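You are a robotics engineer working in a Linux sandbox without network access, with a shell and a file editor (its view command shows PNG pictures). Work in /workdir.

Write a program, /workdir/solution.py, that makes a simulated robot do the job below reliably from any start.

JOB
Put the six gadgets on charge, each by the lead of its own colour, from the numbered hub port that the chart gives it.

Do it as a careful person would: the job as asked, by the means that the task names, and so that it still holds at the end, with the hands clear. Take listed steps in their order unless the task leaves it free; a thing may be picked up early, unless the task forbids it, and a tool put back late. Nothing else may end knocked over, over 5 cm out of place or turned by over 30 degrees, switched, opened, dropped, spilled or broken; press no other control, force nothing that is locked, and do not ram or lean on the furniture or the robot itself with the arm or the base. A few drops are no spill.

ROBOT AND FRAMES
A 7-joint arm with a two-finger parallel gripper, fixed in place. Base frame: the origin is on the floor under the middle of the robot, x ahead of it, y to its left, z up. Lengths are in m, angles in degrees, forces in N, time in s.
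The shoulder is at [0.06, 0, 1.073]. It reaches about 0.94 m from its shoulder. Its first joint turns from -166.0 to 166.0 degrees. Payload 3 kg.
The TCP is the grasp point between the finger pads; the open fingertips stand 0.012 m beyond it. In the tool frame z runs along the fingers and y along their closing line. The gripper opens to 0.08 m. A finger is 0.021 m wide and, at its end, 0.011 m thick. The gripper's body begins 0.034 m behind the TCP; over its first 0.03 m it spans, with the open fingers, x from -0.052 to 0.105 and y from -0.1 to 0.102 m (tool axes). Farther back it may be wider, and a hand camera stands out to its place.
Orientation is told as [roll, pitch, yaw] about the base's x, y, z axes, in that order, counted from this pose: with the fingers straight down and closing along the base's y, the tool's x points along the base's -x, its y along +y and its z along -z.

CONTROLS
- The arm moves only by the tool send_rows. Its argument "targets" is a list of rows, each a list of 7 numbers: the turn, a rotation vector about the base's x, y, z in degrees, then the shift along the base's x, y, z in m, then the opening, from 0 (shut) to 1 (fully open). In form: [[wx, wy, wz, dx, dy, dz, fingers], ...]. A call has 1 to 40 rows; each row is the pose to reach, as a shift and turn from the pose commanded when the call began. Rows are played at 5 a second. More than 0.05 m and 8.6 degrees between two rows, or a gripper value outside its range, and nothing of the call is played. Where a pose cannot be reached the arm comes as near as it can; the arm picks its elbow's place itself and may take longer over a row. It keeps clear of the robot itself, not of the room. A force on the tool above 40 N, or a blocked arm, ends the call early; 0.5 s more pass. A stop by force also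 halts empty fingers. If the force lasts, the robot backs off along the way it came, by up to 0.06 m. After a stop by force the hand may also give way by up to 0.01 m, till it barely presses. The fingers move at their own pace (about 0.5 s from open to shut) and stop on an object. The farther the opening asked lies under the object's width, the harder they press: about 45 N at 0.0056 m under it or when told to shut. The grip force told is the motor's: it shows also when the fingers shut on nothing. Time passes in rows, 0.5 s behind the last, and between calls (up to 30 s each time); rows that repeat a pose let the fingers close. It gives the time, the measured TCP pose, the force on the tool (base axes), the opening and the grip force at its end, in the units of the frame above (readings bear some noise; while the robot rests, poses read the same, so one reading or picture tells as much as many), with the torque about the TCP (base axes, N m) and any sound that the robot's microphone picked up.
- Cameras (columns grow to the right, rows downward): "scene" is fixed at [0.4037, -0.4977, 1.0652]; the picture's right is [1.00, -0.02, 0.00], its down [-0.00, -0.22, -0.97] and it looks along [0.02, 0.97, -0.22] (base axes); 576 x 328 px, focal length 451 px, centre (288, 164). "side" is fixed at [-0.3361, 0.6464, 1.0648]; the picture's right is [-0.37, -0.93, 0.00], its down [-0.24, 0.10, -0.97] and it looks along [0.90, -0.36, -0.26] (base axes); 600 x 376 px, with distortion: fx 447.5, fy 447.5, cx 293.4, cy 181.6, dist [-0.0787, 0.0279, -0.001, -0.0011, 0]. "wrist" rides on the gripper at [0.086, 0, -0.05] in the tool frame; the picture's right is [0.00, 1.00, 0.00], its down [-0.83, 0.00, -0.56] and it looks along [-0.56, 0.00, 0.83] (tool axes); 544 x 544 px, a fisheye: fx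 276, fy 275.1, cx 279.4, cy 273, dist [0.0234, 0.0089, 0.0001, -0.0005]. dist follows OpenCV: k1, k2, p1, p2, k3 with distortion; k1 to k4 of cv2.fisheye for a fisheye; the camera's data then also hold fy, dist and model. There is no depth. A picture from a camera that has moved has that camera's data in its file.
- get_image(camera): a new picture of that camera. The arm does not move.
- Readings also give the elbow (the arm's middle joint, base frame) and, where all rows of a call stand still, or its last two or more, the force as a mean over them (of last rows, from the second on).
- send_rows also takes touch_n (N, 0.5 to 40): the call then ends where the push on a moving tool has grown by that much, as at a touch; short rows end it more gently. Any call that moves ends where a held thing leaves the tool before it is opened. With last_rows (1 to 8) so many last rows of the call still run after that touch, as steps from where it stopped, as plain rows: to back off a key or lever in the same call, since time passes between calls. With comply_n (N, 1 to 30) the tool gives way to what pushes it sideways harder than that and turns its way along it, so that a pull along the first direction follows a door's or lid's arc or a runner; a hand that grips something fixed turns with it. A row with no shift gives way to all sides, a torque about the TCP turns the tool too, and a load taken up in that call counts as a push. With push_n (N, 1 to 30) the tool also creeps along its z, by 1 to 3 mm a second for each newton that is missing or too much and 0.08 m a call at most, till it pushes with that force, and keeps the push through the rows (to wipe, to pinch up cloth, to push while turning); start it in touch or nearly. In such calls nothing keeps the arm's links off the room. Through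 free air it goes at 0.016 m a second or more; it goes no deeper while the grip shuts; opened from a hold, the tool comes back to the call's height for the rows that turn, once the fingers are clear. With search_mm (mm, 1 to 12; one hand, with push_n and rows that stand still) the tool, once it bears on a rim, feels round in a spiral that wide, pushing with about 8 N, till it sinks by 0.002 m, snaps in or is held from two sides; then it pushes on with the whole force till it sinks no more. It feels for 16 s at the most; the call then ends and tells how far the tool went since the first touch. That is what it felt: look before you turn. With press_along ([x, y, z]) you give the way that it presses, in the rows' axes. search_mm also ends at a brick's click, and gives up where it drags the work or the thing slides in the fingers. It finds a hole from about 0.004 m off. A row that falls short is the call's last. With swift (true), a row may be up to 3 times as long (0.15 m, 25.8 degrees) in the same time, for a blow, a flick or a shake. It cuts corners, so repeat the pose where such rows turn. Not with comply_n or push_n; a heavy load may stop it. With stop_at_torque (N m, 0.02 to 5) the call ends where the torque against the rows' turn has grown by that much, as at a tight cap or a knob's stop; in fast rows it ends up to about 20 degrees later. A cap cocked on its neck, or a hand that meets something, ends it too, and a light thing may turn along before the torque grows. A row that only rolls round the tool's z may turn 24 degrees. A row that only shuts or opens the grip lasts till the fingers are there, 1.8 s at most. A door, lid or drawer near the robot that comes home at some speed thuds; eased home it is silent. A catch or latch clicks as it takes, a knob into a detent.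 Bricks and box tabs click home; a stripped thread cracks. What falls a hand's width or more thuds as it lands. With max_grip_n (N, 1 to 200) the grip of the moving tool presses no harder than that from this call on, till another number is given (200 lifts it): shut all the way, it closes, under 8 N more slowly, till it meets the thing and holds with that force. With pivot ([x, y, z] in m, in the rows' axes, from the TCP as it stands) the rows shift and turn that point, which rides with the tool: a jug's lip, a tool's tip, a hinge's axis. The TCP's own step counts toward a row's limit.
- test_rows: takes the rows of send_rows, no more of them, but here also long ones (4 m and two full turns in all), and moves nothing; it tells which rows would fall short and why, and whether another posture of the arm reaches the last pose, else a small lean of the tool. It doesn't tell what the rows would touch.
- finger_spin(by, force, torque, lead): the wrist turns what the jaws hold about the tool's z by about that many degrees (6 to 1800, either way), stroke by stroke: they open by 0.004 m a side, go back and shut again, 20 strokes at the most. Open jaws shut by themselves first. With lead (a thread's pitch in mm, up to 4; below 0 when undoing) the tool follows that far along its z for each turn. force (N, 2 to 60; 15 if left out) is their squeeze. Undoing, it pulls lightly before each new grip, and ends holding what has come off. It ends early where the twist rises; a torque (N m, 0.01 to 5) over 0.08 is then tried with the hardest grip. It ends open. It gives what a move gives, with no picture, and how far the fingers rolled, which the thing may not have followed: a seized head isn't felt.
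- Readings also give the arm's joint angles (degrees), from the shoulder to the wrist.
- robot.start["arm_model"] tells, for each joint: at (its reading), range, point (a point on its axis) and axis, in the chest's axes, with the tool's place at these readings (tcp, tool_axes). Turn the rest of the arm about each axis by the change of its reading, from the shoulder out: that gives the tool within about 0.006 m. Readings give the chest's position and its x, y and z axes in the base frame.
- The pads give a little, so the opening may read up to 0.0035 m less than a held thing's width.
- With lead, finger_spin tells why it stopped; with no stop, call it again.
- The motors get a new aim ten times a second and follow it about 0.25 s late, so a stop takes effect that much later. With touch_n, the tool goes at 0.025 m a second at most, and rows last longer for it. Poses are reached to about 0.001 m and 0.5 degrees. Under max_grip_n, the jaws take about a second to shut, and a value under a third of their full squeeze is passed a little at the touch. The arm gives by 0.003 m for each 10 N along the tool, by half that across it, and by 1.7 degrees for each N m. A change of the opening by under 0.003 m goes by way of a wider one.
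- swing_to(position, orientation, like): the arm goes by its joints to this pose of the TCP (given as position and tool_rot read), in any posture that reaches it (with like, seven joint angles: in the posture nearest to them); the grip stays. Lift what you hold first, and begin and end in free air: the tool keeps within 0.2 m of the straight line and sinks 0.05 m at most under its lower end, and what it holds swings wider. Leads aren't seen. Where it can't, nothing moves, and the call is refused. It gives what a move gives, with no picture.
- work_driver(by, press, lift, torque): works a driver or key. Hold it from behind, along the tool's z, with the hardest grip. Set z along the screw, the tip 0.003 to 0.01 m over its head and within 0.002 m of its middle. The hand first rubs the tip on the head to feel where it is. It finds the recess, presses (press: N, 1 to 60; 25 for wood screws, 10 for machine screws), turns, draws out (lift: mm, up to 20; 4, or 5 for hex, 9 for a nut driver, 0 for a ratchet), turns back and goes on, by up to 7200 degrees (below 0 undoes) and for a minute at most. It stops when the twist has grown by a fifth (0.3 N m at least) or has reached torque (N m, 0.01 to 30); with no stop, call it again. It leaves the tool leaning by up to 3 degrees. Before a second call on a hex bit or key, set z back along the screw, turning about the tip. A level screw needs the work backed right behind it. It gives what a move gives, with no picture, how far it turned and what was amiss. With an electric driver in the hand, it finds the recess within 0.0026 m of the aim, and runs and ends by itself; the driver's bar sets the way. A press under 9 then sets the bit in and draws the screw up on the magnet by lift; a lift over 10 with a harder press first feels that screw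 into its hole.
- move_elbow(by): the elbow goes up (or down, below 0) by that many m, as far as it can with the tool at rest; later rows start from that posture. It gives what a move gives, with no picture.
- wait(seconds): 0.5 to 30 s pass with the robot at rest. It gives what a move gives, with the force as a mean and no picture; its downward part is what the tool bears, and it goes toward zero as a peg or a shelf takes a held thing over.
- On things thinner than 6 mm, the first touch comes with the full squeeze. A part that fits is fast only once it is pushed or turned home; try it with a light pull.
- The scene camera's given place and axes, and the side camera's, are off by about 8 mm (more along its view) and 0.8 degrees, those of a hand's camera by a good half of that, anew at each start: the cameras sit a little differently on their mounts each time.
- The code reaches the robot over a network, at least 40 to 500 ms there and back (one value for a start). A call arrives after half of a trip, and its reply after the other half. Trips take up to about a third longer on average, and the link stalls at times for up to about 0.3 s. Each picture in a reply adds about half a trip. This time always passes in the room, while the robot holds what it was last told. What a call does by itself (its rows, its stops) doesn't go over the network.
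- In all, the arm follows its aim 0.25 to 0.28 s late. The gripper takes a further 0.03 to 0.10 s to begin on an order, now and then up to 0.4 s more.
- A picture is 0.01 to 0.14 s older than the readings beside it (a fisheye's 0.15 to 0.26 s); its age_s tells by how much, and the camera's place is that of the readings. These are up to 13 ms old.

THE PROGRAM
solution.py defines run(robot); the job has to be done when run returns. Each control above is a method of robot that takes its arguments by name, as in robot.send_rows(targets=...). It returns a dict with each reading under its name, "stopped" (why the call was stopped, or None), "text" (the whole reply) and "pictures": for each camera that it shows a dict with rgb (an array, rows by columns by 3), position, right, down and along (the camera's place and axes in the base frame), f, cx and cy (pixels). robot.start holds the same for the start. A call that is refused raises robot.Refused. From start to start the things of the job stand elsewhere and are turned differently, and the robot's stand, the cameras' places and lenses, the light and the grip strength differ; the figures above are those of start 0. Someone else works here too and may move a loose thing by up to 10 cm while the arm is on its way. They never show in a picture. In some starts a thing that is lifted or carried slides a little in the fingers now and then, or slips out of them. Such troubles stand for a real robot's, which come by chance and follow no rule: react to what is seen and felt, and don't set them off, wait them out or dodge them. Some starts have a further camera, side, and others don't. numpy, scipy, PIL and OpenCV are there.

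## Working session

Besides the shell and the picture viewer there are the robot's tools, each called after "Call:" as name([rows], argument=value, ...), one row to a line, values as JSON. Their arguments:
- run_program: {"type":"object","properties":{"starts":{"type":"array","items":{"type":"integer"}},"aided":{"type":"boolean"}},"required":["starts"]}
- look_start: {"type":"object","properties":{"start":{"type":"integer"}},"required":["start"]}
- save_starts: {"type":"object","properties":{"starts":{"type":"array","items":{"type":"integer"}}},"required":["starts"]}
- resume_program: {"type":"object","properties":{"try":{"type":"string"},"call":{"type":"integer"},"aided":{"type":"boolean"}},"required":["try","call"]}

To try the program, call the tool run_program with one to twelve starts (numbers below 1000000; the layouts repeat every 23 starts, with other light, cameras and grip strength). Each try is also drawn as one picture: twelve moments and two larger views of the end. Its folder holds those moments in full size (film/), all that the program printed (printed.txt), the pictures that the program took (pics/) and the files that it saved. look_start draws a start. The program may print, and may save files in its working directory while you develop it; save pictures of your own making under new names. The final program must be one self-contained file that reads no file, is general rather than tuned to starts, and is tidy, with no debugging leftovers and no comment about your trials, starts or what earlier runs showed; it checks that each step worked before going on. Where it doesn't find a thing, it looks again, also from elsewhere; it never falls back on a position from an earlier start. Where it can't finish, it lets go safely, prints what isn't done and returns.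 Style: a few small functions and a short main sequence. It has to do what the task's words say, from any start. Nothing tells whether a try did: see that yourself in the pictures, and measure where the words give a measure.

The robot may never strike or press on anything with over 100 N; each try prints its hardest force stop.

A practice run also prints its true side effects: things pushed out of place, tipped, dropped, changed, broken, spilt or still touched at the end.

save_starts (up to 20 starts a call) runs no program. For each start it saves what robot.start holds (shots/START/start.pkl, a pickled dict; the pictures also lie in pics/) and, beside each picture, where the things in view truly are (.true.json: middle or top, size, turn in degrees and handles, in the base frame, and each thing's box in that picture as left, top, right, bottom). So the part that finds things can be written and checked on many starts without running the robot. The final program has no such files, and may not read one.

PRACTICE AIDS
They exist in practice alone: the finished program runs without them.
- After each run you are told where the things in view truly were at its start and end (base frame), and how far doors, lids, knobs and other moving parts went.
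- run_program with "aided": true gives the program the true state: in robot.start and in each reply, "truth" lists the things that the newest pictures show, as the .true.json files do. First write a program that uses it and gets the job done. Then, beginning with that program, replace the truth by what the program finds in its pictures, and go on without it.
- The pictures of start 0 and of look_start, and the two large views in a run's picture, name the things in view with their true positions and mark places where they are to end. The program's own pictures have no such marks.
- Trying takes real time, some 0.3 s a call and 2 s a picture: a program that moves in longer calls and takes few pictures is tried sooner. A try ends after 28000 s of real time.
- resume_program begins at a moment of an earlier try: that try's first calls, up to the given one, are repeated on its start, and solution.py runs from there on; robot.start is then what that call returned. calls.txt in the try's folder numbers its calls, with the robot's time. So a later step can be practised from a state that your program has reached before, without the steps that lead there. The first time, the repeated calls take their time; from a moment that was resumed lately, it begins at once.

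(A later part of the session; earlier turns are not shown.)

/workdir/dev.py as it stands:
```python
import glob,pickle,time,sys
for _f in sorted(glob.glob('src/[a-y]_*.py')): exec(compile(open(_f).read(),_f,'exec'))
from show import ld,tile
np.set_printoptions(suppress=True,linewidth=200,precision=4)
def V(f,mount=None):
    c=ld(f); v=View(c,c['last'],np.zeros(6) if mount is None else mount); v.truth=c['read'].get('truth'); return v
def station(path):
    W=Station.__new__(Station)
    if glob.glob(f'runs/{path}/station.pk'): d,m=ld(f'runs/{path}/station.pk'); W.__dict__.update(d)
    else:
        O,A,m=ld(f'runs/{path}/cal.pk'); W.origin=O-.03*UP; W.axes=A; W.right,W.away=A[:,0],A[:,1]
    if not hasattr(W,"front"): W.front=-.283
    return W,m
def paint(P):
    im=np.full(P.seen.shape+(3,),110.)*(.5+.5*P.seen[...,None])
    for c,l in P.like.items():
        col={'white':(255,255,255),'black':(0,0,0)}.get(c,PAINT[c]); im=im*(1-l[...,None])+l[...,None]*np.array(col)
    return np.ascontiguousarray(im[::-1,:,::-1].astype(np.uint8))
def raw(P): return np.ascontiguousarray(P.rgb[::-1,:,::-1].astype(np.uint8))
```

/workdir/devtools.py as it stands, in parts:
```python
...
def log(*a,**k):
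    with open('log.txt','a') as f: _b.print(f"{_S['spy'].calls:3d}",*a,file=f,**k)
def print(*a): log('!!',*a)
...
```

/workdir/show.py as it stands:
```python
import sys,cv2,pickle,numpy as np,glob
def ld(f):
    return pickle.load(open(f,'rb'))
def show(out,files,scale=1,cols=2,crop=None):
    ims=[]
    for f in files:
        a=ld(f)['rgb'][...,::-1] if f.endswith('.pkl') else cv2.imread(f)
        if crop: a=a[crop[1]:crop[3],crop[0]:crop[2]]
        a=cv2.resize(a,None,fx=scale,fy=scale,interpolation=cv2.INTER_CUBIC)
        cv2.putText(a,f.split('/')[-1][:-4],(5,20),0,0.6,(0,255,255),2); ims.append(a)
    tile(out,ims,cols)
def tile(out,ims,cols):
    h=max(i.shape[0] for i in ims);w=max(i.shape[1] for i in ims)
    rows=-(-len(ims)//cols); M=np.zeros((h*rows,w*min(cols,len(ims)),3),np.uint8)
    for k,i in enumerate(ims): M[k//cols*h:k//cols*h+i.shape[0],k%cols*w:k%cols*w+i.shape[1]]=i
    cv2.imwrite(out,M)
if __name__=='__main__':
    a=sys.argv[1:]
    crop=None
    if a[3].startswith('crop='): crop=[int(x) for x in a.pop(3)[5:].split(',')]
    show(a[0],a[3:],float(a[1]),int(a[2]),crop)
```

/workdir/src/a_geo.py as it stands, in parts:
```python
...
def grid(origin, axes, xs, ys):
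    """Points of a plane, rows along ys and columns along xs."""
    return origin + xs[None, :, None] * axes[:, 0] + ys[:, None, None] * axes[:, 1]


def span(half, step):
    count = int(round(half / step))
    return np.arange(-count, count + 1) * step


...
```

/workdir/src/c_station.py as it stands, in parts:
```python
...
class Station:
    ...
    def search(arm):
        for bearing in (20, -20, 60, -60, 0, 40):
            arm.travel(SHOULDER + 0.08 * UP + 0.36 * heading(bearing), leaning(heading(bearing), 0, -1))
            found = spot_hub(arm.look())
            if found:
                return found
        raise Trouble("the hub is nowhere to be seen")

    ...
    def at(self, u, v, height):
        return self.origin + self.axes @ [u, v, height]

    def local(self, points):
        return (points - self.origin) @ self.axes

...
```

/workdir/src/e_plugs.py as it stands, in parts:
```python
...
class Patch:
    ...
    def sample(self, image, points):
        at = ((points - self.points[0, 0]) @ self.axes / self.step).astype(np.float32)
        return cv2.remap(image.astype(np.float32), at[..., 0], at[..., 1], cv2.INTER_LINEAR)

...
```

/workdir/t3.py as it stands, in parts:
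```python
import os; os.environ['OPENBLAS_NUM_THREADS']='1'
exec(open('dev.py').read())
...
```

```bash
cd /workdir; cat runs/015_start0/log.txt | cut -c1-170
```

```text
 17 dz 0.4 front -0.284 {'blue': 0, 'red': 1, 'yellow': 2, 'green': 3, 'black': 4, 'white': 5}
 22 burdens {'black': 0.3}
 22 == blue hub
 23     UNLIKE [ 74.   2. -31. 130.   1.  49.  -3.] [ 56.   2. -14. 129.   1.  49.  -3.]
 24   see ['(-252,-136) d-21 w10 s0.69', '(-301,-117) d-21 w13 s0.68']
 29    hover (-301,-118) d-21 w15 s0.88 shift [-0. -1.  0.]
 32    took lean 45 skew 0 above 1.9 w 0.0146
 41    above | [-1. -0. 22.] yaw 1 tilt 0
 42    touch [-0.3  0.7  0.4] []
 43    search [-0.8 -0.5 -8.6] ['snap'] 4 s [-0.9, 0.0, 1.4] 0.0146 | [-1. -0.  8.] yaw 0 tilt 2
 47 == blue gadget
 50   see ['(-205,-139) d-163 w11 s0.76']
 54    hover (-206,-138) d-163 w12 s0.87 shift [-1.  1.  0.]
 57    took lean 0 skew 0 above 1.8 w 0.0116
 58    spot (-170,-239) d175 w0 s0.00 cost 0.07
 66   see ['(-168,-243) d-171 w12 s0.78']
 70    hover (-168,-242) d-171 w12 s0.85 shift [-0.  1.  0.]
 73    took lean 45 skew 0 above 1.0 w 0.0125
 74    spot (-245,-239) d158 w0 s0.00 cost 0.14
 82   see ['(-246,-241) d179 w10 s0.67']
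 86    hover (-246,-241) d-179 w12 s0.86 shift [0. 0. 0.]
 89    took lean 45 skew 0 above 2.8 w 0.0114
 94    above | [-1. -1. 22.] yaw 2 tilt 3
 95    touch [-0.8  0.1 -0.4] []
 96    search [-1.4 -1.1 -6. ] ['snap'] 8 s [0.4, -0.1, 0.3] 0.0114 | [-1. -2. 10.] yaw 1 tilt 1
107 burdens {}
107 == white hub
108     UNLIKE [ 78.   2. -35. 130.   2.  49.  -4.] [ 64.   2. -22. 129.   1.  49.  -3.]
109   see ['(-22,-77) d-7 w12 s0.84', '(-74,-72) d-7 w15 s0.82']
115    hover (-72,-64) d-1 w13 s0.59 shift [2. 7. 0.]
118    took lean 45 skew -6 above 0.7 w 0.0151
127    above | [ 1. -2. 33.] yaw 0 tilt 2
128    touch [ 0.2 -0.9 -8.6] []
129    search [ -0.9   2.3 -10.2] [] 10 s [-0.2, -1.0, -0.2] 0.015 | [-1.  1. 15.] yaw 0 tilt 2
130    sway [ -0.9   2.2 -10.3] [] [-4.3, -1.6, 18.8] 0.015 | [-1.  1. 15.] yaw 0 tilt 1
131 !! white lead: the arm fell short
131    spot (195,-160) d-176 w0 s0.00 cost 0.53
142   see ['(89,-141) d-153 w11 s0.82', '(198,-154) d165 w13 s0.80']
146    hover (192,-156) d173 w16 s0.86 shift [-6. -1.  0.]
150    hover (192,-156) d173 w15 s0.85 shift [-0. -0.  0.]
153    took lean 45 skew 12 above 3.1 w 0.0152
162    above | [ 1. -2. 26.] yaw 0 tilt 11
163    touch [-0.7 -0.5 -3.5] []
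164    search [-1.  -1.4 -8.8] [] 13 s [0.4, -0.3, 1.0] 0.0152 | [-1. -3. 11.] yaw 0 tilt 14
165    sway [ -0.9  -1.4 -10.2] [] [-3.6, -1.9, 19.3] 0.0152 | [-1. -3. 10.] yaw 0 tilt 14
166 !! white lead: the arm fell short
166    spot (25,-120) d15 w0 s0.00 cost 0.54
180   see ['(27,-124) d31 w15 s0.85', '(102,-177) d-135 w11 s0.82', '(114,-113) d179 w9 s0.44']
185    hover (25,-128) d-157 w12 s0.43 shift [-2. -4.  0.]
185 !! white lead: the plug cannot be grasped as it lies
191   see ['(27,-123) d31 w15 s0.85', '(103,-177) d-135 w11 s0.81', '(114,-113) d179 w9 s0.44']
196    hover (25,-128) d-161 w13 s0.45 shift [-1. -4.  0.]
196 !! white lead: the plug cannot be grasped as it lies
202   see ['(27,-124) d31 w15 s0.85', '(102,-176) d-135 w11 s0.83', '(114,-113) d179 w9 s0.43']
207    hover (25,-128) d-161 w13 s0.44 shift [-1. -4.  0.]
207 !! white lead: the plug cannot be grasped as it lies
213   see ['(27,-123) d31 w15 s0.85', '(102,-177) d-135 w11 s0.82', '(114,-113) d179 w9 s0.44']
218    hover (25,-128) d-161 w13 s0.45 shift [-2. -4.  0.]
218 !! white lead: the plug cannot be grasped as it lies
224   see ['(27,-124) d33 w15 s0.85', '(103,-177) d-135 w11 s0.82', '(114,-113) d179 w9 s0.43']
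229    hover (25,-128) d-159 w13 s0.45 shift [-1. -4.  0.]
229 !! white lead: the plug cannot be grasped as it lies
235   see ['(27,-124) d31 w15 s0.86', '(102,-177) d-135 w11 s0.83', '(114,-113) d179 w9 s0.44']
240    hover (25,-128) d-161 w12 s0.46 shift [-2. -4.  0.]
240 !! white lead: the plug cannot be grasped as it lies
246   see ['(27,-123) d31 w15 s0.85', '(102,-176) d-135 w11 s0.83', '(114,-113) d179 w9 s0.44']
251    hover (25,-127) d33 w12 s0.46 shift [-1. -3.  0.]
254    took lean 45 skew 0 above 0.4 w 0.0077
255    spot (-0,-200) d50 w0 s0.00 cost 0.27
263   see ['(-1,-201) d87 w15 s0.85', '(98,-178) d-101 w11 s0.82']
268    hover (-0,-201) d87 w15 s0.89 shift [ 1. -0.  0.]
271    took lean 45 skew 0 above 2.2 w 0.0158
272    spot (-60,-239) d95 w0 s0.00 cost 0.29
277 !! Not done: the white lead (no grip on the plug was good enough)
279 burdens {'red': 3.0, 'black': 3.0}
279 == green hub
281   see ['(258,-121) d-27 w14 s0.77', '(305,-142) d-27 w10 s0.73']
287    hover (257,-122) d-25 w15 s0.88 shift [-1. -1.  0.]
290    took lean 45 skew 6 above 0.7 w 0.0148
293     REFUSED swing_to it found no way there; nothing moved [ 39.  -8. -15. 135. 108.  -2.  28.] [ 51. -20.  -9. 148. 104.  -7. -54.]
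300    above | [-0. -1. 25.] yaw 0 tilt 2
301    touch [ 0.1 -0.6 -0.1] []
302    search [ 0.1  0.3 -8.1] ['snap'] 5 s [-0.4, 1.3, -0.7] 0.0148 | [-0. -1.  9.] yaw 1 tilt 3
306 == green gadget
310     UNLIKE [ 73.  -2. -35. 142.  10.  24. -53.] [ 61.  -2. -22. 142.  10.  24. -54.]
311     UNLIKE [ 72.   2. -33. 129.   2.  49.  -7.] [ 59.   2. -20. 129.   1.  49.  -7.]
312   see ['(109,-115) d-179 w11 s0.69']
318    hover (106,-129) d-175 w12 s0.86 shift [ -3. -15.   0.]
323    hover (105,-108) d-177 w13 s0.88 shift [-1. 21.  0.]
328    hover (107,-131) d-175 w12 s0.84 shift [  2. -23.   0.]
333    hover (105,-108) d-177 w13 s0.88 shift [-2. 23.  0.]
333 !! green lead: the plug does not keep still
338   see ['(110,-115) d-179 w11 s0.69']
344    hover (106,-130) d-175 w12 s0.85 shift [ -3. -15.   0.]
349    hover (105,-108) d-177 w13 s0.88 shift [-1. 22.  0.]
354    hover (107,-131) d-175 w12 s0.84 shift [  2. -23.   0.]
359    hover (105,-108) d-177 w13 s0.88 shift [-2. 23.  0.]
359 !! green lead: the plug does not keep still
364   see ['(109,-115) d-179 w11 s0.69']
370    hover (106,-130) d-175 w12 s0.87 shift [ -3. -15.   0.]
375    hover (105,-108) d-177 w13 s0.88 shift [-1. 21.  0.]
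380    hover (107,-131) d-175 w12 s0.85 shift [  2. -23.   0.]
385    hover (105,-108) d-177 w13 s0.87 shift [-2. 23.  0.]
385 !! green lead: the plug does not keep still
390   see ['(109,-115) d-179 w11 s0.69']
396    hover (106,-130) d-175 w12 s0.86 shift [ -3. -15.   0.]
401    hover (106,-108) d-177 w13 s0.88 shift [-1. 21.  0.]
406    hover (107,-131) d-175 w12 s0.87 shift [  1. -22.   0.]
411    hover (105,-108) d-177 w13 s0.88 shift [-2. 22.  0.]
411 !! green lead: the plug does not keep still
416   see ['(109,-115) d-179 w11 s0.68']
422    hover (106,-130) d-175 w12 s0.87 shift [ -3. -15.   0.]
427    hover (105,-108) d-177 w13 s0.88 shift [-1. 22.  0.]
432    hover (107,-131) d-175 w13 s0.87 shift [  2. -23.   0.]
437    hover (105,-108) d-177 w13 s0.87 shift [-2. 23.  0.]
437 !! green lead: the plug does not keep still
442   see ['(109,-114) d-179 w11 s0.68']
448    hover (106,-130) d-175 w12 s0.87 shift [ -3. -15.   0.]
453    hover (105,-108) d-177 w13 s0.87 shift [-1. 22.  0.]
458    hover (107,-131) d-175 w12 s0.86 shift [  2. -23.   0.]
463    hover (105,-108) d-177 w13 s0.87 shift [-2. 23.  0.]
463 !! green lead: the plug does not keep still
468   see ['(109,-115) d-179 w11 s0.68']
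474    hover (106,-129) d-175 w12 s0.86 shift [ -3. -15.   0.]
479    hover (105,-108) d-177 w13 s0.88 shift [-1. 21.  0.]
484    hover (107,-131) d-175 w12 s0.84 shift [  2. -22.   0.]
489    hover (105,-108) d-177 w13 s0.88 shift [-2. 23.  0.]
489 !! green lead: the plug does not keep still
494   see ['(109,-114) d-179 w11 s0.68']
500    hover (106,-130) d-175 w12 s0.85 shift [ -3. -15.   0.]
505    hover (105,-108) d-177 w13 s0.87 shift [-1. 21.  0.]
510    hover (107,-131) d-175 w12 s0.87 shift [  2. -22.   0.]
515    hover (105,-108) d-177 w13 s0.87 shift [-2. 23.  0.]
515 !! green lead: the plug does not keep still
520   see ['(109,-115) d-179 w11 s0.69']
526    hover (106,-130) d-175 w12 s0.86 shift [ -3. -15.   0.]
531    hover (105,-108) d-177 w13 s0.88 shift [-1. 22.  0.]
536    hover (107,-131) d-175 w13 s0.87 shift [  2. -22.   0.]
541    hover (105,-108) d-177 w13 s0.87 shift [-2. 23.  0.]
541 !! green lead: the plug does not keep still
546   see ['(109,-115) d-179 w11 s0.69']
552    hover (106,-129) d-175 w12 s0.87 shift [ -3. -15.   0.]
557    hover (105,-108) d-177 w13 s0.88 shift [-1. 21.  0.]
562    hover (107,-131) d-175 w13 s0.86 shift [  2. -22.   0.]
567    hover (105,-108) d-177 w13 s0.87 shift [-2. 23.  0.]
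567 !! green lead: the plug does not keep still
570 !! Not done: the green lead (no grip on the plug was good enough)
572 burdens {'red': 3.0, 'white': 0.3, 'black': 6.4}
572 == yellow hub
574   see ['(-105,-139) d-19 w12 s0.77', '(-154,-121) d-19 w15 s0.77']
579    hover (-154,-122) d-21 w16 s0.89 shift [-0. -1.  0.]
582    took lean 45 skew 0 above 0.6 w 0.0146
588     REFUSED swing_to it found no way there; nothing moved [ 25. -22.   4. 159. -90. -12.  77.] [   3.    5.   31.  141. -109.   -1.   97.]
593    above | [ 0.  0. 25.] yaw 0 tilt 1
594    touch [-0.3  0.6  1.1] []
595    search [-0.9  0.2 -7.3] ['snap'] 3 s [0.7, 0.3, -2.2] 0.0146 | [-0. -0.  9.] yaw 0 tilt 2
599 == yellow gadget
602   see ['(-98,-140) d-177 w12 s0.76']
606    hover (-98,-139) d-179 w13 s0.88 shift [-0.  1.  0.]
609    took lean 0 skew 0 above 1.1 w 0.0116
610    spot (10,-239) d-170 w0 s0.00 cost 0.02
612     STOP send_rows stopped in row 26: the arm was blocked (arm near the robot's body); the commanded pose is now the measured one [0.3061, 0.177, 0.8024] [0.7, 0.5, 0
618   see ['(14,-242) d-163 w12 s0.79']
622    hover (13,-243) d-163 w13 s0.88 shift [-0. -0.  0.]
625    took lean 45 skew 0 above 1.8 w 0.0115
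630    above | [-0. -1. 23.] yaw -2 tilt 3
631    touch [-0.1  0.2 -0.9] []
632    search [ 1.9  0.7 -4.7] ['snap'] 15 s [-0.8, 0.2, -0.2] 0.0114 | [ 2. -1. 12.] yaw -2 tilt 5
642     UNLIKE [-25.  -2.  67. 136.   1.  37.  12.] [ -7.  -1.  48. 136.   0.  37.  13.]
644 burdens {'red': 3.0, 'white': 2.4, 'black': 6.0}
644 == red hub
646   see ['(50,-96) d21 w14 s0.79', '(98,-76) d19 w10 s0.72']
652    hover (51,-97) d23 w15 s0.85 shift [ 0. -1.  0.]
655    took lean 45 skew 0 above 1.5 w 0.0147
661     REFUSED swing_to it found no way there; nothing moved [ 64. -17.   8. 152. 112. -14. -91.] [  84.    7.  -22.  135.  130.   -4. -114.]
666    above | [ 0. -2. 23.] yaw 0 tilt 1
667    touch [0.1 0.4 1.4] []
668    search [-0.7  0.4 -6.1] ['snap'] 5 s [0.0, 0.1, 0.5] 0.0147 | [-1. -0.  9.] yaw 0 tilt 2
672 == red gadget
678   see ['(28,-175) d-163 w7 s0.80']
682    hover (25,-171) d-165 w11 s0.82 shift [-3.  4.  0.]
685    took lean 0 skew 0 above 0.6 w 0.007
686    spot (-110,-239) d175 w0 s0.00 cost 0.01
694   see ['(-111,-270) d165 w7 s0.83']
698    hover (-111,-269) d165 w8 s0.89 shift [0. 1. 0.]
701    took lean 45 skew 0 above 1.3 w 0.0065
702    spot (-185,-239) d158 w0 s0.00 cost 0.14
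710   see ['(-200,-244) d121 w12 s0.80']
714    hover (-200,-244) d121 w12 s0.86 shift [1. 0. 0.]
717    took lean 45 skew 0 above 2.1 w 0.0113
722    above | [ 0. -1. 21.] yaw 1 tilt 1
723    touch [-0.1  0.6 -0.4] []
724    search [-0.4  0.  -5. ] ['snap'] 4 s [0.6, 0.3, 0.7] 0.0113 | [-0. -0. 10.] yaw 1 tilt 2
731 burdens {'black': 3.6}
731 == black hub
733   see ['(163,-138) d-3 w12 s0.78', '(112,-138) d-1 w15 s0.74']
739    hover (112,-139) d-1 w16 s0.78 shift [ 1. -1.  0.]
742    took lean 45 skew 0 above 0.9 w 0.0144
750    above 
751    touch [-0.2  0.4  5.9] []
752    search [-0.3  0.8 -4.1] [] 4 s [0.9, 1.0, -0.3] 0.0144 
753    sway [-0.3  0.4 -7.1] ['snap'] [-4.1, -1.6, 21.4] 0.0144 
755 !! black lead: the arm fell short
764   see ['(146,-104) d171 w15 s0.58']
768    hover (146,-98) d179 w12 s0.60 shift [0. 6. 0.]
771    took lean 0 skew 0 above 0.6 w 0.0116
772    spot (175,-160) d-175 w0 s0.00 cost 0.23
779   see ['(174,-161) d-171 w13 s0.67']
781   see []
784   see ['(174,-162) d-171 w12 s0.78']
786   see ['(174,-161) d-173 w13 s0.78']
786 !! Not done: the black lead (the plug is nowhere to be seen)
789 END t 1574.3
```

```bash
cd /workdir && cat > lg.py <<'E'
import sys,re
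# condensed log: drops routine lines
for f in sys.argv[1:]:
    print('#####',f); seen={}
    for l in open('runs/'+f+'/log.txt'):
        l=l.rstrip()
        if re.search('UNLIKE|REFUSED|burdens| dz ',l): continue
        if '==' in l: seen={}
        k=re.sub(r'[-\d. ]','',l)
        seen[k]=seen.get(k,0)+1
        if seen[k]>4: continue
        l=re.sub(r"[\[\]']",'',l); l=re.sub(r'\.(?=\s|$)','',l); l=re.sub(' +',' ',l)
        print(l[:150])
E
python3 lg.py 015_start3 015_start6
```

```text
##### 015_start3
 23 == blue hub
 25 see (-228,-156) d27 w10 s0.76, (-279,-173) d31 w14 s0.74
 31 hover (-277,-174) d29 w15 s0.87 shift 2 -1 0
 34 took lean 45 skew 0 above 1.3 w 0.0149
 44 above | 1 -0 23 yaw -1 tilt 2
 45 touch 0.5 -0.3 -2.3 
 46 search -0.4 -6.5 -8.4 17 s 12.1, 1.1, 7.2 0.0149 | -0 -4 10 yaw -1 tilt 15
 47 sway -0.9 -7.5 -10 snap 8.6, -0.5, 21.1 0.0149 | -0 -4 9 yaw -1 tilt 18
 49 !! blue lead: the arm fell short
 56 see (-139,-151) d143 w10 s0.69
 59 see (-136,-150) d147 w10 s0.77
 62 see (-143,-150) d139 w8 s0.57
 64 see (-140,-149) d143 w10 s0.73
 64 !! Not done: the blue lead (the plug is nowhere to be seen)
 66 == white hub
 68 see (23,-76) d-5 w13 s0.83, (-29,-72) d-5 w16 s0.82, (-48,-142) d-79 w7 s0.42
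 74 hover (-28,-73) d-5 w15 s0.79 shift 1 -1 0
 77 took lean 45 skew 0 above 3.1 w 0.0146
 89 above | -0 0 24 yaw 0 tilt 1
 90 touch 0.4 0.5 -0.6 
 91 search 0.5 -0.4 -9.2 snap 4 s 0.3, -0.2, -0.4 0.0145 | 0 -0 8 yaw 0 tilt 1
 95 == white gadget
 99 see (213,-108) d173 w12 s0.84
103 hover (212,-105) d173 w13 s0.92 shift -1 2 0
106 took lean 0 skew 0 above 4.6 w 0.0115
107 spot (185,-240) d-172 w0 s0.00 cost 0.02
115 see (178,-244) d-173 w8 s0.84
119 hover (178,-242) d-171 w7 s0.89 shift -1 2 0
122 took lean 45 skew 0 above 3.1 w 0.0072
123 spot (125,-240) d174 w0 s0.00 cost 0.15
131 see (117,-243) d161 w12 s0.82, (195,-153) d-67 w8 s0.67, (226,-51) d-163 w11 s0.51
135 hover (118,-242) d161 w12 s0.86 shift 1 2 0
138 took lean 45 skew 0 above 3.4 w 0.0129
139 spot (310,-240) d-146 w0 s0.00 cost 0.34
147 see (312,-247) d-157 w10 s0.82
151 hover (315,-255) d-145 w12 s0.56 shift 3 -8 0
154 took lean 45 skew 0 above 1.2 w 0.0118
159 above | -0 0 33 yaw 1 tilt 1
160 touch 0.3 0.1 -11.3 
161 search 1.2 -2.6 -12.2 17 s -0.7, 0.4, 7.1 0.0118 | 1 -3 14 yaw 2 tilt 1
162 sway 1.4 -2 -12.4 -3.0, 2.8, 21.1 0.0118 | 1 -1 14 yaw 2 tilt 1
163 !! white lead: the arm fell short
163 spot (25,-240) d152 w0 s0.00 cost 0.37
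165 HEARD pop
172 see (102,-120) d-57 w7 s0.83, (30,-240) d159 w11 s0.81, (42,-196) d155 w8 s0.56
177 !! white lead: the plug cannot be grasped as it lies
183 see (102,-119) d-57 w7 s0.81, (30,-240) d161 w11 s0.81, (42,-196) d155 w8 s0.56, (193,-151) d95 w7 s0.47
188 !! white lead: the plug cannot be grasped as it lies
194 see (101,-120) d-57 w8 s0.82, (30,-240) d159 w11 s0.82, (42,-196) d155 w8 s0.56
199 !! white lead: the plug cannot be grasped as it lies
205 see (102,-119) d-57 w7 s0.83, (30,-240) d161 w11 s0.82, (42,-196) d155 w8 s0.56
210 !! white lead: the plug cannot be grasped as it lies
235 !! Not done: the white lead (no grip on the plug was good enough)
238 == green hub
240 see (225,-77) d-7 w13 s0.74, (278,-80) d-7 w10 s0.70
246 hover (225,-78) d-5 w14 s0.82 shift 0 -1 0
249 took lean 45 skew 0 above 0.8 w 0.0148
257 above | 0 -0 23 yaw 0 tilt 1
258 touch 0.2 0.5 -1.9 
259 search -0.5 -1.1 -6.4 13 s 1.0, 1.2, 0.0 0.0147 | 0 -0 10 yaw -2 tilt 4
260 sway 0 -0.7 -8.9 snap -5.1, -2.5, 19.4 0.0147 | 1 -1 7 yaw -2 tilt 3
262 !! green lead: the arm fell short
271 see (93,-141) d165 w12 s0.78
273 see (98,-141) d151 w11 s0.70
276 see (88,-140) d-179 w9 s0.76
278 see (94,-139) d165 w12 s0.83
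278 !! Not done: the green lead (the plug is nowhere to be seen)
280 == black hub
282 see (156,-165) d1 w11 s0.70, (103,-166) d1 w15 s0.67
288 hover (104,-166) d-1 w15 s0.69 shift 1 -0 0
291 took lean 45 skew 0 above 1.3 w 0.015
299 above
300 touch 0.2 -0.7 0.3 
301 search 0.6 0.6 -4.7 13 s -0.1, 1.3, 0.0 0.0147
302 sway 1.1 0.5 -7.2 -4.7, -2.0, 19.6 0.0148
303 !! black lead: the arm fell short
303 spot (125,-200) d173 w0 s0.00 cost 0.64
313 see (129,-199) d169 w16 s0.60
317 hover (125,-198) d-173 w16 s0.76 shift -4 1 0
320 took lean 45 skew 0 above 8.5 w 0.0151
329 above
330 touch 1.2 -1 -2.4 
331 search 1.3 -8.5 -9.4 17 s -0.1, -0.1, 0.7 0.0149
332 sway 1.5 -8.5 -10.5 -3.3, -0.7, 19.0 0.0149
333 !! black lead: the arm fell short
333 spot (120,-120) d-1 w0 s0.00 cost 0.61
350 see (138,-144) d-125 w9 s0.76, (119,-110) d-29 w17 s0.69
356 hover (119,-113) d-35 w17 s0.60 shift -0 -3 0
359 took lean 45 skew 0 above 3.5 w 0.0163
360 spot (200,-200) d-62 w0 s0.00 cost 0.42
368 see (205,-199) d-107 w15 s0.77, (140,-181) d171 w13 s0.48
372 hover (201,-199) d-107 w15 s0.87 shift -3 -1 0
375 took lean 45 skew 0 above 3.1 w 0.0163
376 spot (275,-200) d-104 w0 s0.00 cost 0.29
384 see (278,-200) d-87 w16 s0.75, (137,-179) d137 w7 s0.55
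401 see (332,-236) d-81 w16 s0.76
419 see (335,-156) d-55 w17 s0.71
438 see (275,-117) d-37 w16 s0.66
488 !! Not done: the black lead (no grip on the plug was good enough)
490 == yellow hub
492 see (181,-158) d-117 w10 s0.55
494 see 
497 see (190,-142) d-129 w15 s0.57
501 hover (189,-143) d-131 w16 s0.68 shift -0 -1 0
504 took lean 45 skew 0 above 8.7 w 0.0
504 !! yellow lead: the fingers shut on nothing
510 see (183,-153) d-131 w14 s0.74, (172,-171) d-123 w12 s0.67
514 hover (182,-153) d-133 w16 s0.86 shift -1 -0 0
517 took lean 45 skew 0 above 8.2 w 0.0144
519 STOP swing_to the held thing left the tool; the commanded pose is now the measured one 0.6567, 0.1641, 0.9849 -1.5, -1.5, 4.6
519 HEARD thud
519 !! yellow lead: the arm was stopped (the held thing left the tool; the commanded pose is now the measured one)
525 see (182,-180) d-115 w12 s0.54
527 see 
530 see (168,-193) d-161 w16 s0.66
534 hover (168,-194) d-159 w16 s0.73 shift -0 -1 0
537 took lean 45 skew 0 above 8.3 w 0.0147
539 HEARD thud
546 above | 0 -2 24 yaw 1 tilt 1
547 touch -0.1 0.3 0.2 
548 search 1.2 -0.2 -7.6 3 s 0.9, 0.1, -1.1 0.0147 | 1 -2 10 yaw 1 tilt 6
549 sway 1 1.2 -10.2 snap -3.2, 0.1, 19.4 0.0146 | 1 -1 7 yaw 1 tilt 4
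551 !! yellow lead: the arm fell short
567 !! Not done: the yellow lead (the plug is nowhere to be seen)
569 == red hub
571 see (-32,-151) d17 w15 s0.69, (-1,-134) d27 w11 s0.58
577 hover (-31,-152) d17 w15 s0.77 shift 1 -1 0
580 took lean 45 skew 0 above 5.0 w 0.0146
588 above | -0 -2 24 yaw -1 tilt 1
589 touch 0.3 -0.2 -0.8 
590 search 1.3 -3.6 -9.4 snap 15 s 0.8, 0.9, -0.1 0.0147 | 1 -2 9 yaw 1 tilt 10
594 == red gadget
600 see (-85,-120) d149 w11 s0.73
604 hover (-84,-118) d147 w13 s0.87 shift 1 2 0
607 took lean 0 skew 0 above 12.9 w 0.0
607 !! red lead: the fingers shut on nothing
612 see (-95,-115) d143 w11 s0.74
616 hover (-94,-114) d141 w12 s0.88 shift 1 2 0
619 took lean 0 skew 0 above 6.6 w 0.0119
620 spot (-125,-240) d172 w0 s0.00 cost 0.02
628 see 
630 see 
633 see 
635 see (-137,-244) d-171 w8 s0.77
639 hover (-136,-244) d-171 w7 s0.89 shift 2 -0 0
642 took lean 45 skew 0 above 1.2 w 0.007
643 spot (-20,-240) d-164 w0 s0.00 cost 0.07
651 see 
656 see (-22,-247) d-173 w11 s0.72
660 hover (-20,-247) d-173 w9 s0.86 shift 2 0 0
663 took lean 45 skew 0 above 1.7 w 0.0066
664 spot (-200,-240) d155 w0 s0.00 cost 0.18
680 spot (60,-240) d-148 w0 s0.00 cost 0.3
700 above | -1 -1 23 yaw 1 tilt 3
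701 touch -1 0.3 -0.8 
702 search 1.4 0.1 -6.3 snap 7 s 0.8, 0.0, 0.0 0.0116 | 1 0 10 yaw 1 tilt 2
710 END t 1257.0
##### 015_start6
 26 == blue hub
 28 see (-256,-9) d21 w10 s0.79, (-306,-25) d21 w14 s0.76
 34 hover (-305,-26) d17 w15 s0.89 shift 1 -2 0
 37 took lean 45 skew 0 above 0.9 w 0.0149
 46 above | -0 -1 22 yaw -1 tilt 2
 47 touch 0.1 -0.1 -1.7 
 48 search -0.1 -0.7 -9 snap 6 s 0.1, -0.1, 0.1 0.0147 | 1 -0 8 yaw -1 tilt 3
 52 == blue gadget
 55 see (-198,-147) d-165 w11 s0.81
 61 hover (-196,-152) d-165 w12 s0.89 shift 1 -4 0
 64 took lean 0 skew 0 above 5.2 w 0.0128
 65 spot (-145,-239) d-179 w0 s0.00 cost 0.04
 75 see (-143,-235) d-171 w12 s0.79
 79 hover (-143,-234) d-171 w12 s0.89 shift -1 1 0
 82 took lean 45 skew 0 above 2.5 w 0.0112
 87 above | -0 -0 25 yaw 0 tilt 1
 88 touch 0 0.7 -3.3 
 89 search 1.6 -1.9 -5.7 17 s -1.4, 1.9, 7.6 0.0112 | 1 -2 12 yaw 0 tilt 2
 90 sway 0.7 -1.8 -9.4 snap -0.9, 1.5, 21.4 0.0112 | 1 -1 8 yaw 0 tilt 3
 92 !! blue lead: the arm fell short
 97 see 
 99 see 
101 see 
103 see 
103 !! Not done: the blue lead (the plug is nowhere to be seen)
105 == green hub
107 see (257,-104) d-3 w14 s0.78, (309,-105) d-5 w10 s0.74
113 hover (256,-106) d-1 w15 s0.89 shift -1 -2 0
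116 took lean 45 skew 0 above 0.9 w 0.015
126 above | -1 -0 23 yaw 0 tilt 2
127 touch -1.1 0.4 1.1 
128 search 0.3 0.2 -8.2 snap 8 s 0.5, -0.1, 1.5 0.015 | 1 0 7 yaw -1 tilt 1
132 == green gadget
137 see (114,-131) d-175 w13 s0.68
143 hover (112,-143) d-171 w13 s0.90 shift -2 -12 0
146 took lean 0 skew 0 above 8.0 w 0.0116
147 spot (10,-239) d175 w0 s0.00 cost 0.0
157 see (8,-234) d167 w12 s0.79, (98,-88) d-151 w9 s0.44
161 hover (8,-233) d169 w12 s0.87 shift -0 1 0
164 took lean 45 skew 0 above 0.9 w 0.0116
169 above | -0 -1 21 yaw 1 tilt 0
170 touch -1 -0.1 0.1 
171 search -0.7 -5.1 -5.5 snap 15 s 1.4, -0.2, -1.0 0.0115 | -1 -3 9 yaw 0 tilt 9
177 == yellow hub
179 see (-175,-175) d-1 w15 s0.78, (-118,-177) d-3 w11 s0.75
185 hover (-174,-176) d-3 w16 s0.90 shift 1 -1 0
188 took lean 45 skew 0 above 1.1 w 0.0147
196 above | -1 -0 21 yaw 1 tilt 1
197 touch -0.4 0.1 1.8 
198 search 0.1 -0.7 -7.1 snap 4 s 1.3, -0.6, 0.3 0.0147 | 0 0 8 yaw 1 tilt 2
202 == yellow gadget
206 see (-86,-142) d-169 w12 s0.72
212 hover (-84,-145) d-171 w12 s0.91 shift 1 -3 0
215 took lean 0 skew 0 above 3.2 w 0.0117
216 spot (-30,-239) d-180 w0 s0.00 cost 0.0
226 see (-28,-236) d-165 w12 s0.68
230 hover (-29,-235) d-165 w12 s0.89 shift -0 1 0
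233 took lean 45 skew 0 above 0.1 w 0.0118
238 above | 0 0 21 yaw -2 tilt 0
239 touch 0 0.6 -1.1 
240 search 0.2 0.2 -6.9 snap 4 s 0.1, 0.3, 0.4 0.0117 | 0 0 7 yaw -2 tilt 1
246 == white hub
248 see (-49,-103) d-9 w12 s0.83, (-101,-93) d-3 w14 s0.81
254 hover (-98,-86) d1 w12 s0.70 shift 3 7 0
257 took lean 45 skew 0 above 1.1 w 0.0149
266 above | -0 -1 31 yaw 0 tilt 2
267 touch -0.5 -0.9 -7.4 
268 search 0.2 -0.2 -11.3 8 s 0.8, 0.3, 0.8 0.0149 | 0 -0 13 yaw 0 tilt 2
269 sway 0.2 -0.4 -11.4 -4.6, -2.0, 18.5 0.0149 | 0 -0 14 yaw 0 tilt 3
270 !! white lead: the arm fell short
270 spot (200,-120) d-26 w0 s0.00 cost 0.39
284 see (78,-163) d163 w11 s0.82, (212,-124) d-53 w7 s0.79
288 hover (76,-165) d163 w12 s0.79 shift -2 -2 0
291 took lean 45 skew 0 above 2.7 w 0.0113
292 spot (65,-160) d161 w0 s0.00 cost 0.11
299 see (65,-163) d163 w11 s0.80, (212,-123) d-57 w7 s0.77
303 hover (64,-163) d161 w12 s0.84 shift -1 0 0
306 took lean 45 skew 0 above 0.8 w 0.0116
307 spot (-5,-200) d151 w0 s0.00 cost 0.3
314 see (-8,-208) d151 w12 s0.79, (204,-116) d-59 w13 s0.73
319 hover (197,-119) d-61 w15 s0.86 shift -7 -3 0
322 took lean 45 skew 0 above -0.1 w 0.0168
323 spot (210,-200) d-80 w0 s0.00 cost 0.28
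379 above | 1 -5 22 yaw 0 tilt 25
380 touch 1.1 -2.2 -0.9 
381 search 0.5 -4 -3.6 12 s 0.4, 0.5, 0.1 0.0151 | 0 -7 13 yaw 0 tilt 29
384 above | -1 -7 23 yaw 0 tilt 27
385 touch -1.5 -3.7 -0.4 
386 search 0.3 -3.8 -3.5 9 s -0.4, -0.2, 0.4 0.0151 | 0 -7 13 yaw 0 tilt 29
389 above | 0 -0 24 yaw 0 tilt 27
390 touch -0.1 3.3 -0.6 
391 search 1.5 -3.9 -3.7 11 s 1.7, 2.1, 1.5 0.0151 | 2 -7 13 yaw 1 tilt 29
392 !! white lead: the plug does not snap home
404 see (142,-165) d131 w11 s0.72
406 see 
424 see (273,-124) d59 w7 s0.49
426 see 
443 see (269,-126) d87 w8 s0.74, (113,-245) d151 w9 s0.54, (155,-116) d171 w11 s0.49
456 !! Not done: the white lead (no grip on the plug was good enough)
458 == red hub
460 see (68,-99) d-17 w14 s0.84, (132,-124) d-23 w12 s0.80
466 hover (68,-101) d-17 w15 s0.87 shift 0 -2 0
469 took lean 45 skew 0 above -0.1 w 0.015
479 above | 1 -2 23 yaw 1 tilt 2
480 touch -0.1 0.6 -1.9 
481 search 0.3 -0.2 -8.8 snap 4 s -0.6, -0.1, 1.1 0.0149 | 1 0 8 yaw 1 tilt 1
485 == red gadget
488 see (1,-114) d-81 w7 s0.82
493 hover (7,-113) d-83 w8 s0.92 shift 6 1 0
496 took lean 0 skew -6 above 3.3 w 0.0068
497 spot (-90,-239) d-180 w0 s0.00 cost 0.0
509 see (-91,-238) d159 w8 s0.83
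513 hover (-91,-236) d159 w9 s0.89 shift 0 2 0
516 took lean 45 skew 0 above 0.8 w 0.007
517 spot (-170,-239) d161 w0 s0.00 cost 0.1
525 see (-167,-253) d107 w11 s0.78
529 hover (-165,-251) d109 w12 s0.90 shift 2 1 0
532 took lean 45 skew 0 above 1.6 w 0.0118
538 above | -1 -2 22 yaw 0 tilt 24
539 touch -1.3 0.5 -1.9 
540 search 4.2 -4.7 -3.7 17 s 0.5, 2.9, 8.2 0.0118 | 4 -7 12 yaw 1 tilt 26
543 above | 0 -7 22 yaw 0 tilt 25
544 touch -0.8 -3.8 -1.9 
545 search -4.6 -2.4 -3.3 17 s 2.8, -5.4, 8.6 0.0118 | -5 -5 13 yaw -1 tilt 26
548 above | 0 1 22 yaw 0 tilt 25
549 touch -0.6 5.1 -2.1 
550 search 3.7 10.1 -6.8 18 s 0.1, 2.5, 7.3 0.0117 | 4 8 9 yaw 0 tilt 26
551 sway 3.9 11.3 -7 0.0, 0.1, 21.1 0.0117 | 4 9 9 yaw 0 tilt 27
552 !! red lead: the arm fell short
552 spot (-10,-239) d-161 w0 s0.00 cost 0.1
562 see 
564 see 
566 see (-21,-242) d-107 w11 s0.77
570 hover (-10,-244) d-145 w13 s0.78 shift 11 -2 0
577 took lean 45 skew 0 above 1.3 w 0.0117
583 above | 1 -8 15 yaw 1 tilt 45
584 touch 0.4 -0.7 2.6 
585 search 4.5 -4.1 1.3 17 s -4.1, 2.4, 7.4 0.0116 | 4 -11 10 yaw 2 tilt 49
596 !! red lead: the plug does not snap home
596 spot (-240,-239) d148 w0 s0.00 cost 0.33
704 !! Not done: the red lead (no grip on the plug was good enough)
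706 == black hub
708 see (1,-129) d-119 w9 s0.85, (-47,-171) d-151 w8 s0.83, (242,-135) d137 w7 s0.68
713 hover (12,-136) d-119 w9 s0.82 shift 10 -6 0
716 took lean 0 skew 0 above 1.7 w 0.0079
717 spot (5,-160) d-125 w0 s0.00 cost 0.08
725 see (-9,-151) d-129 w8 s0.82, (-47,-172) d-149 w8 s0.82, (242,-135) d135 w7 s0.66
729 hover (-9,-152) d-129 w9 s0.83 shift -1 -0 0
732 took lean 45 skew 0 above 2.0 w 0.0075
733 spot (-70,-160) d-141 w0 s0.00 cost 0.22
740 see (-35,-161) d-131 w7 s0.77, (-62,-172) d-147 w9 s0.63, (-149,-46) d43 w9 s0.55, (-128,-70) d-141 w10 s0.41
744 hover (-65,-166) d-149 w9 s0.52 shift -3 6 0
747 took lean 45 skew 12 above 3.9 w 0.0072
748 spot (-70,-239) d-147 w0 s0.00 cost 0.28
755 see (-33,-193) d-115 w12 s0.85, (-69,-255) d-133 w16 s0.75, (242,-135) d137 w7 s0.70
759 hover (-70,-256) d-133 w16 s0.82 shift -1 -1 0
762 took lean 45 skew 0 above 1.6 w 0.0149
771 above
772 touch -0.3 -0.9 1.8 
773 search 0.6 -0.9 -7.9 snap 4 s -1.3, 0.1, 1.7 0.0149
777 == black gadget
782 see (-43,-176) d-175 w12 s0.77
788 hover (-41,-179) d-179 w13 s0.75 shift 2 -4 0
791 took lean 0 skew 0 above 2.9 w 0.0119
792 spot (115,-239) d-174 w0 s0.00 cost 0.01
802 see (113,-232) d-171 w13 s0.54
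806 hover (113,-237) d-171 w12 s0.78 shift 1 -4 0
809 took lean 45 skew 0 above 1.1 w 0.0115
815 above
816 touch -0.1 -0.2 -1 
817 search 4.7 0.5 -2 17 s -3.1, 1.5, 9.6 0.0115
820 above
821 touch 1.2 -3.1 -3 
822 search -0.4 -5.6 -5.3 snap 13 s -0.1, 0.2, -0.1 0.0115
830 END t 1597.5
```

```bash
cd /workdir && cat > ovs.py <<'E'
import os; os.environ['OPENBLAS_NUM_THREADS']='1'
exec(open('dev.py').read())
# ovs.py run cols calls...   flattened overviews
run=sys.argv[1]; W,m=station(run); ims=[]
for c in sys.argv[3:]:
    f=glob.glob(f'runs/{run}/{int(c):03d}*.pkl')[0]; v=V(f,m)
    pts=grid(W.at(0,-.09,.004),W.axes,span(.40,.001),span(.23,.001))
    im=np.ascontiguousarray(v.sample(pts)[::-1,:,::-1].astype(np.uint8)); cv2.putText(im,c,(5,20),0,.7,(0,255,255),2); ims.append(im)
tile('v/a.png',ims,int(sys.argv[2]))
E
python3 ovs.py 015_start3 2 25 56 68 99 131 172 240 282
```

```text
(no output)
```

View /workdir/v/a.png

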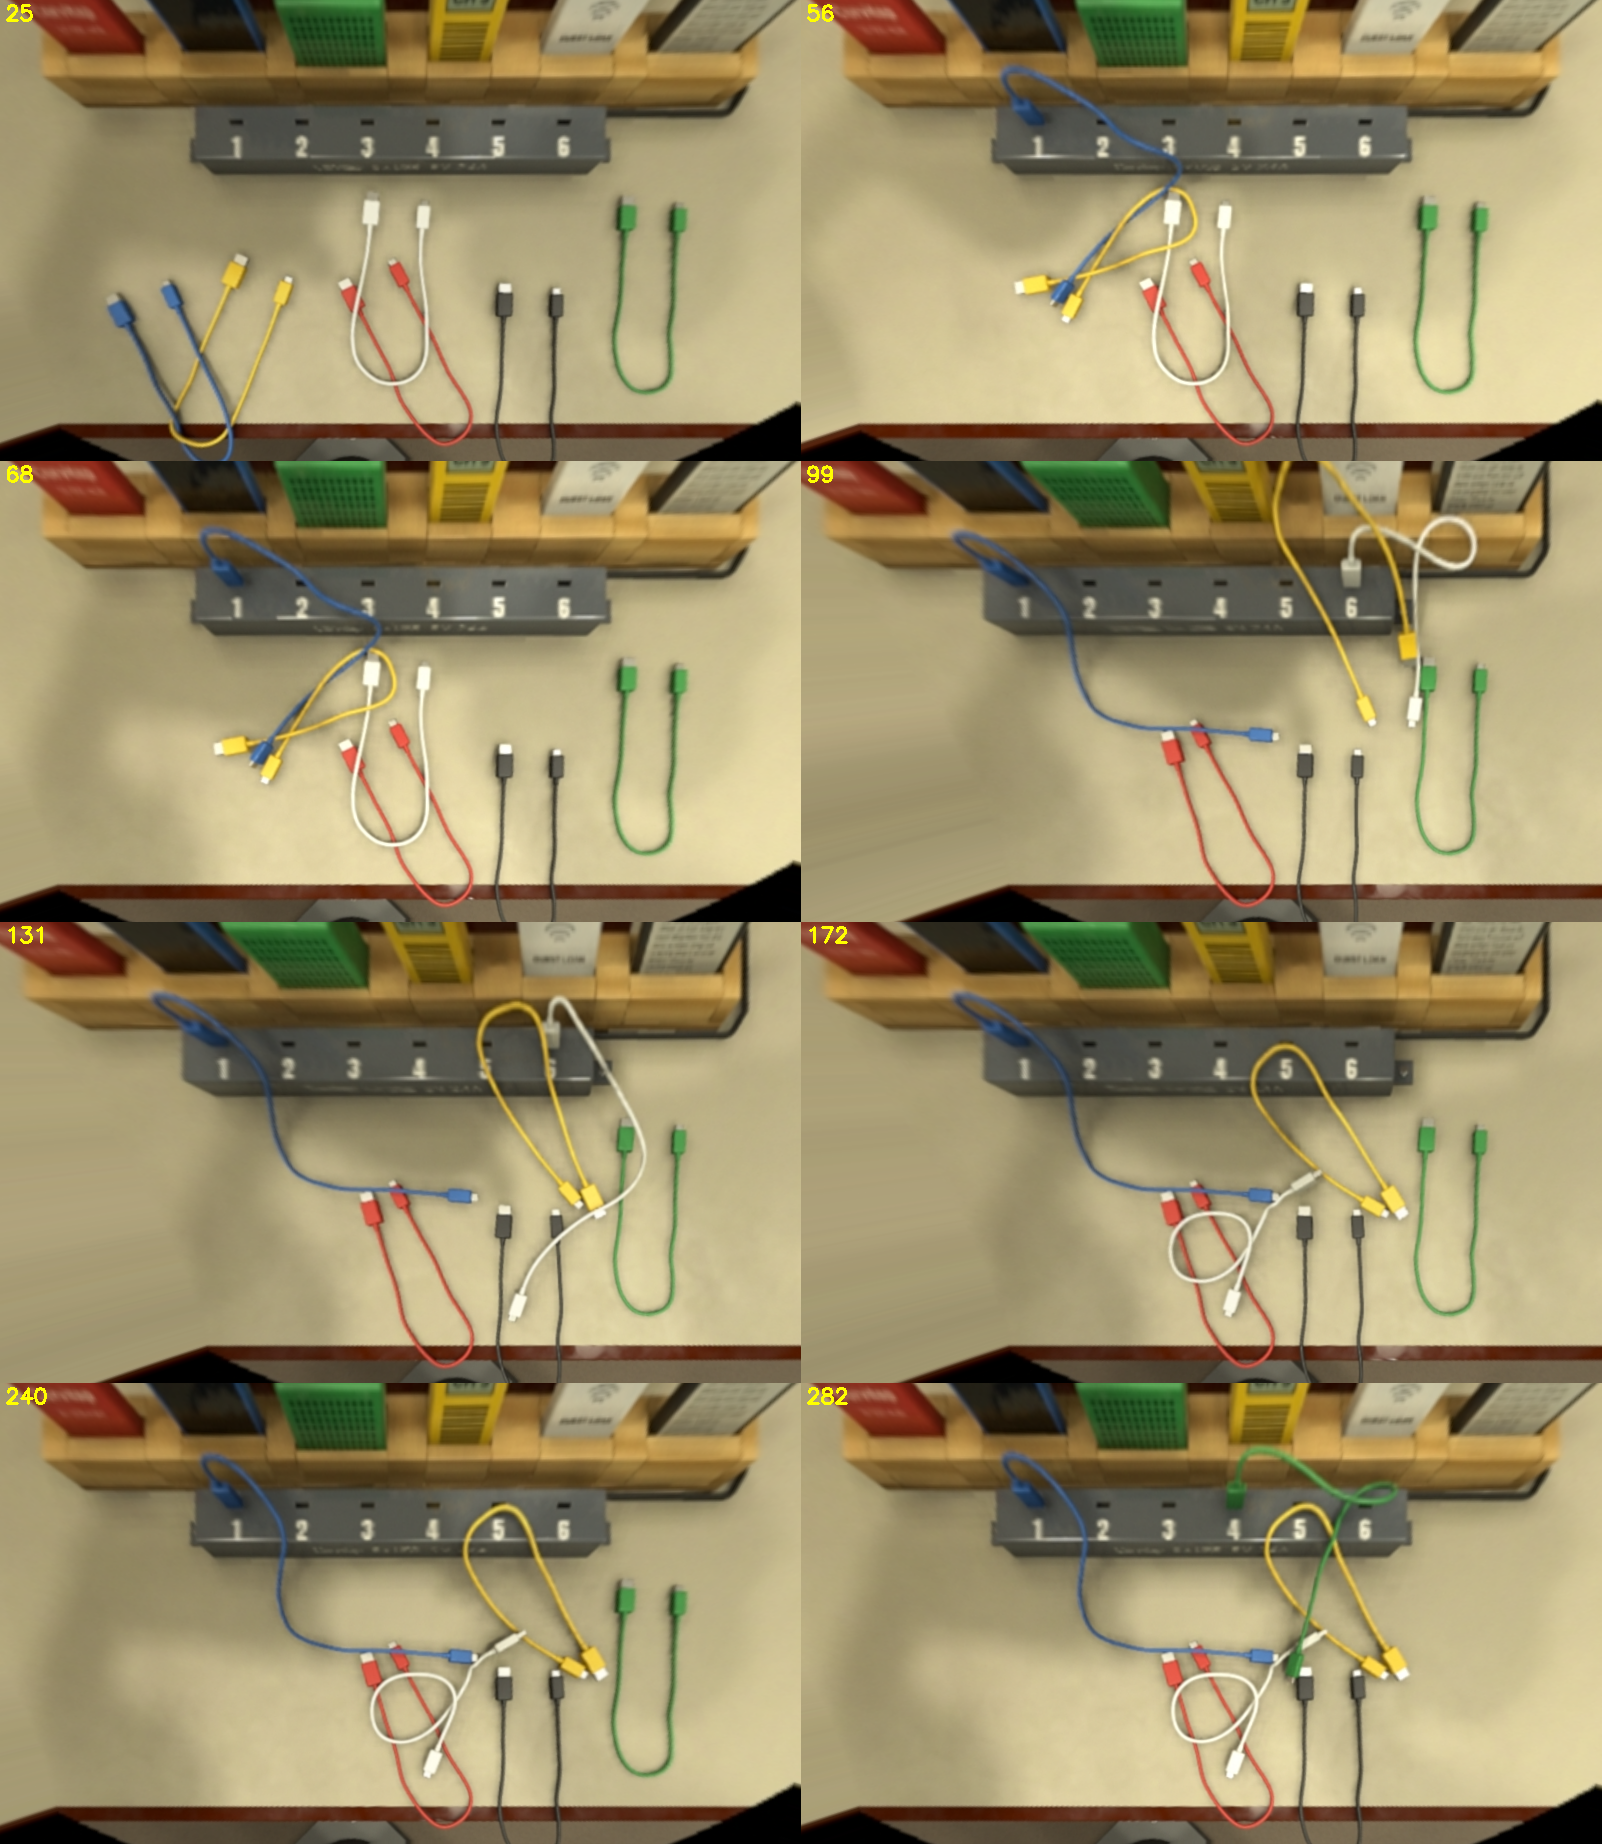

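```bash
cd /workdir && cat > t4.py <<'E'
import os; os.environ['OPENBLAS_NUM_THREADS']='1'
exec(open('dev.py').read())
for run,calls in [('015_start6',[529,538,570,583,368,379]),('015_start0',[150,162,318,323]),('015_start3',[151,604])]:
    W,m=station(run)
    for c in calls:
        fs=glob.glob(f'runs/{run}/{c:03d}*.pkl')
        if not fs: continue
        v=V(fs[0],m); T=[t for t in v.truth if 'plug' in t['name']]
        t=min(T,key=lambda t:np.linalg.norm((t['centre']-v.tcp)*[1,1,.3]))
        print(run,c,t['name'],(W.local(np.array(t['centre']))*1000).round(),'tilt',t['tilt'],'z',np.round((np.array(t['foot_top_z'])-.74)*1000),'tcp',(W.local(v.tcp)*1000).round())
print(t)
E
python3 t4.py; cd runs; python3 ../show.py ../v/a.png 1 3 015_start6/{529_pre,538_above,570_pre,583_above,169_above}.pkl 015_start0/318_pre.pkl
```

```text
015_start6 529 gadget plug [-168. -253.    7.] tilt 65 z [-3. 17.] tcp [-162. -251.   61.]
015_start6 538 gadget plug [-263.   62.  130.] tilt 24 z [115. 145.] tcp [-263.   51.  138.]
015_start6 570 gadget plug [  -5. -248.   13.] tilt 34 z [-2. 27.] tcp [ -25. -240.   60.]
015_start6 583 gadget plug [-262.   57.  123.] tilt 45 z [110. 136.] tcp [-261.   51.  140.]
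015_start6 368 hub plug [ 175. -217.   11.] tilt 58 z [-2. 23.] tcp [ 169. -215.   61.]
015_start6 379 hub plug [151.  -5.  52.] tilt 25 z [35. 68.] tcp [150. -12.  63.]
015_start0 150 hub plug [ 191. -159.    8.] tilt 70 z [-2. 17.] tcp [ 192. -150.   61.]
015_start0 162 hub plug [151.  -2.  56.] tilt 11 z [39. 73.] tcp [151. -14.  63.]
015_start0 318 gadget plug [ 106. -121.   14.] tilt 81 z [ 7. 20.] tcp [ 109. -115.   57.]
015_start0 323 gadget plug [ 106. -121.   14.] tilt 81 z [ 7. 20.] tcp [ 106. -129.   57.]
015_start3 151 gadget plug [ 312. -249.    4.] tilt 90 z [0. 8.] tcp [ 310. -242.   61.]
015_start3 604 gadget plug [ -86. -124.    6.] tilt 75 z [-2. 15.] tcp [ -85. -120.   57.]
{'name': 'gadget plug', 'centre': [0.48, 0.37, 0.746], 'size': [0.013, 0.008, 0.03], 'yaw': 101.0, 'tilt': 75, 'foot_top_z': [0.738, 0.755]}
```

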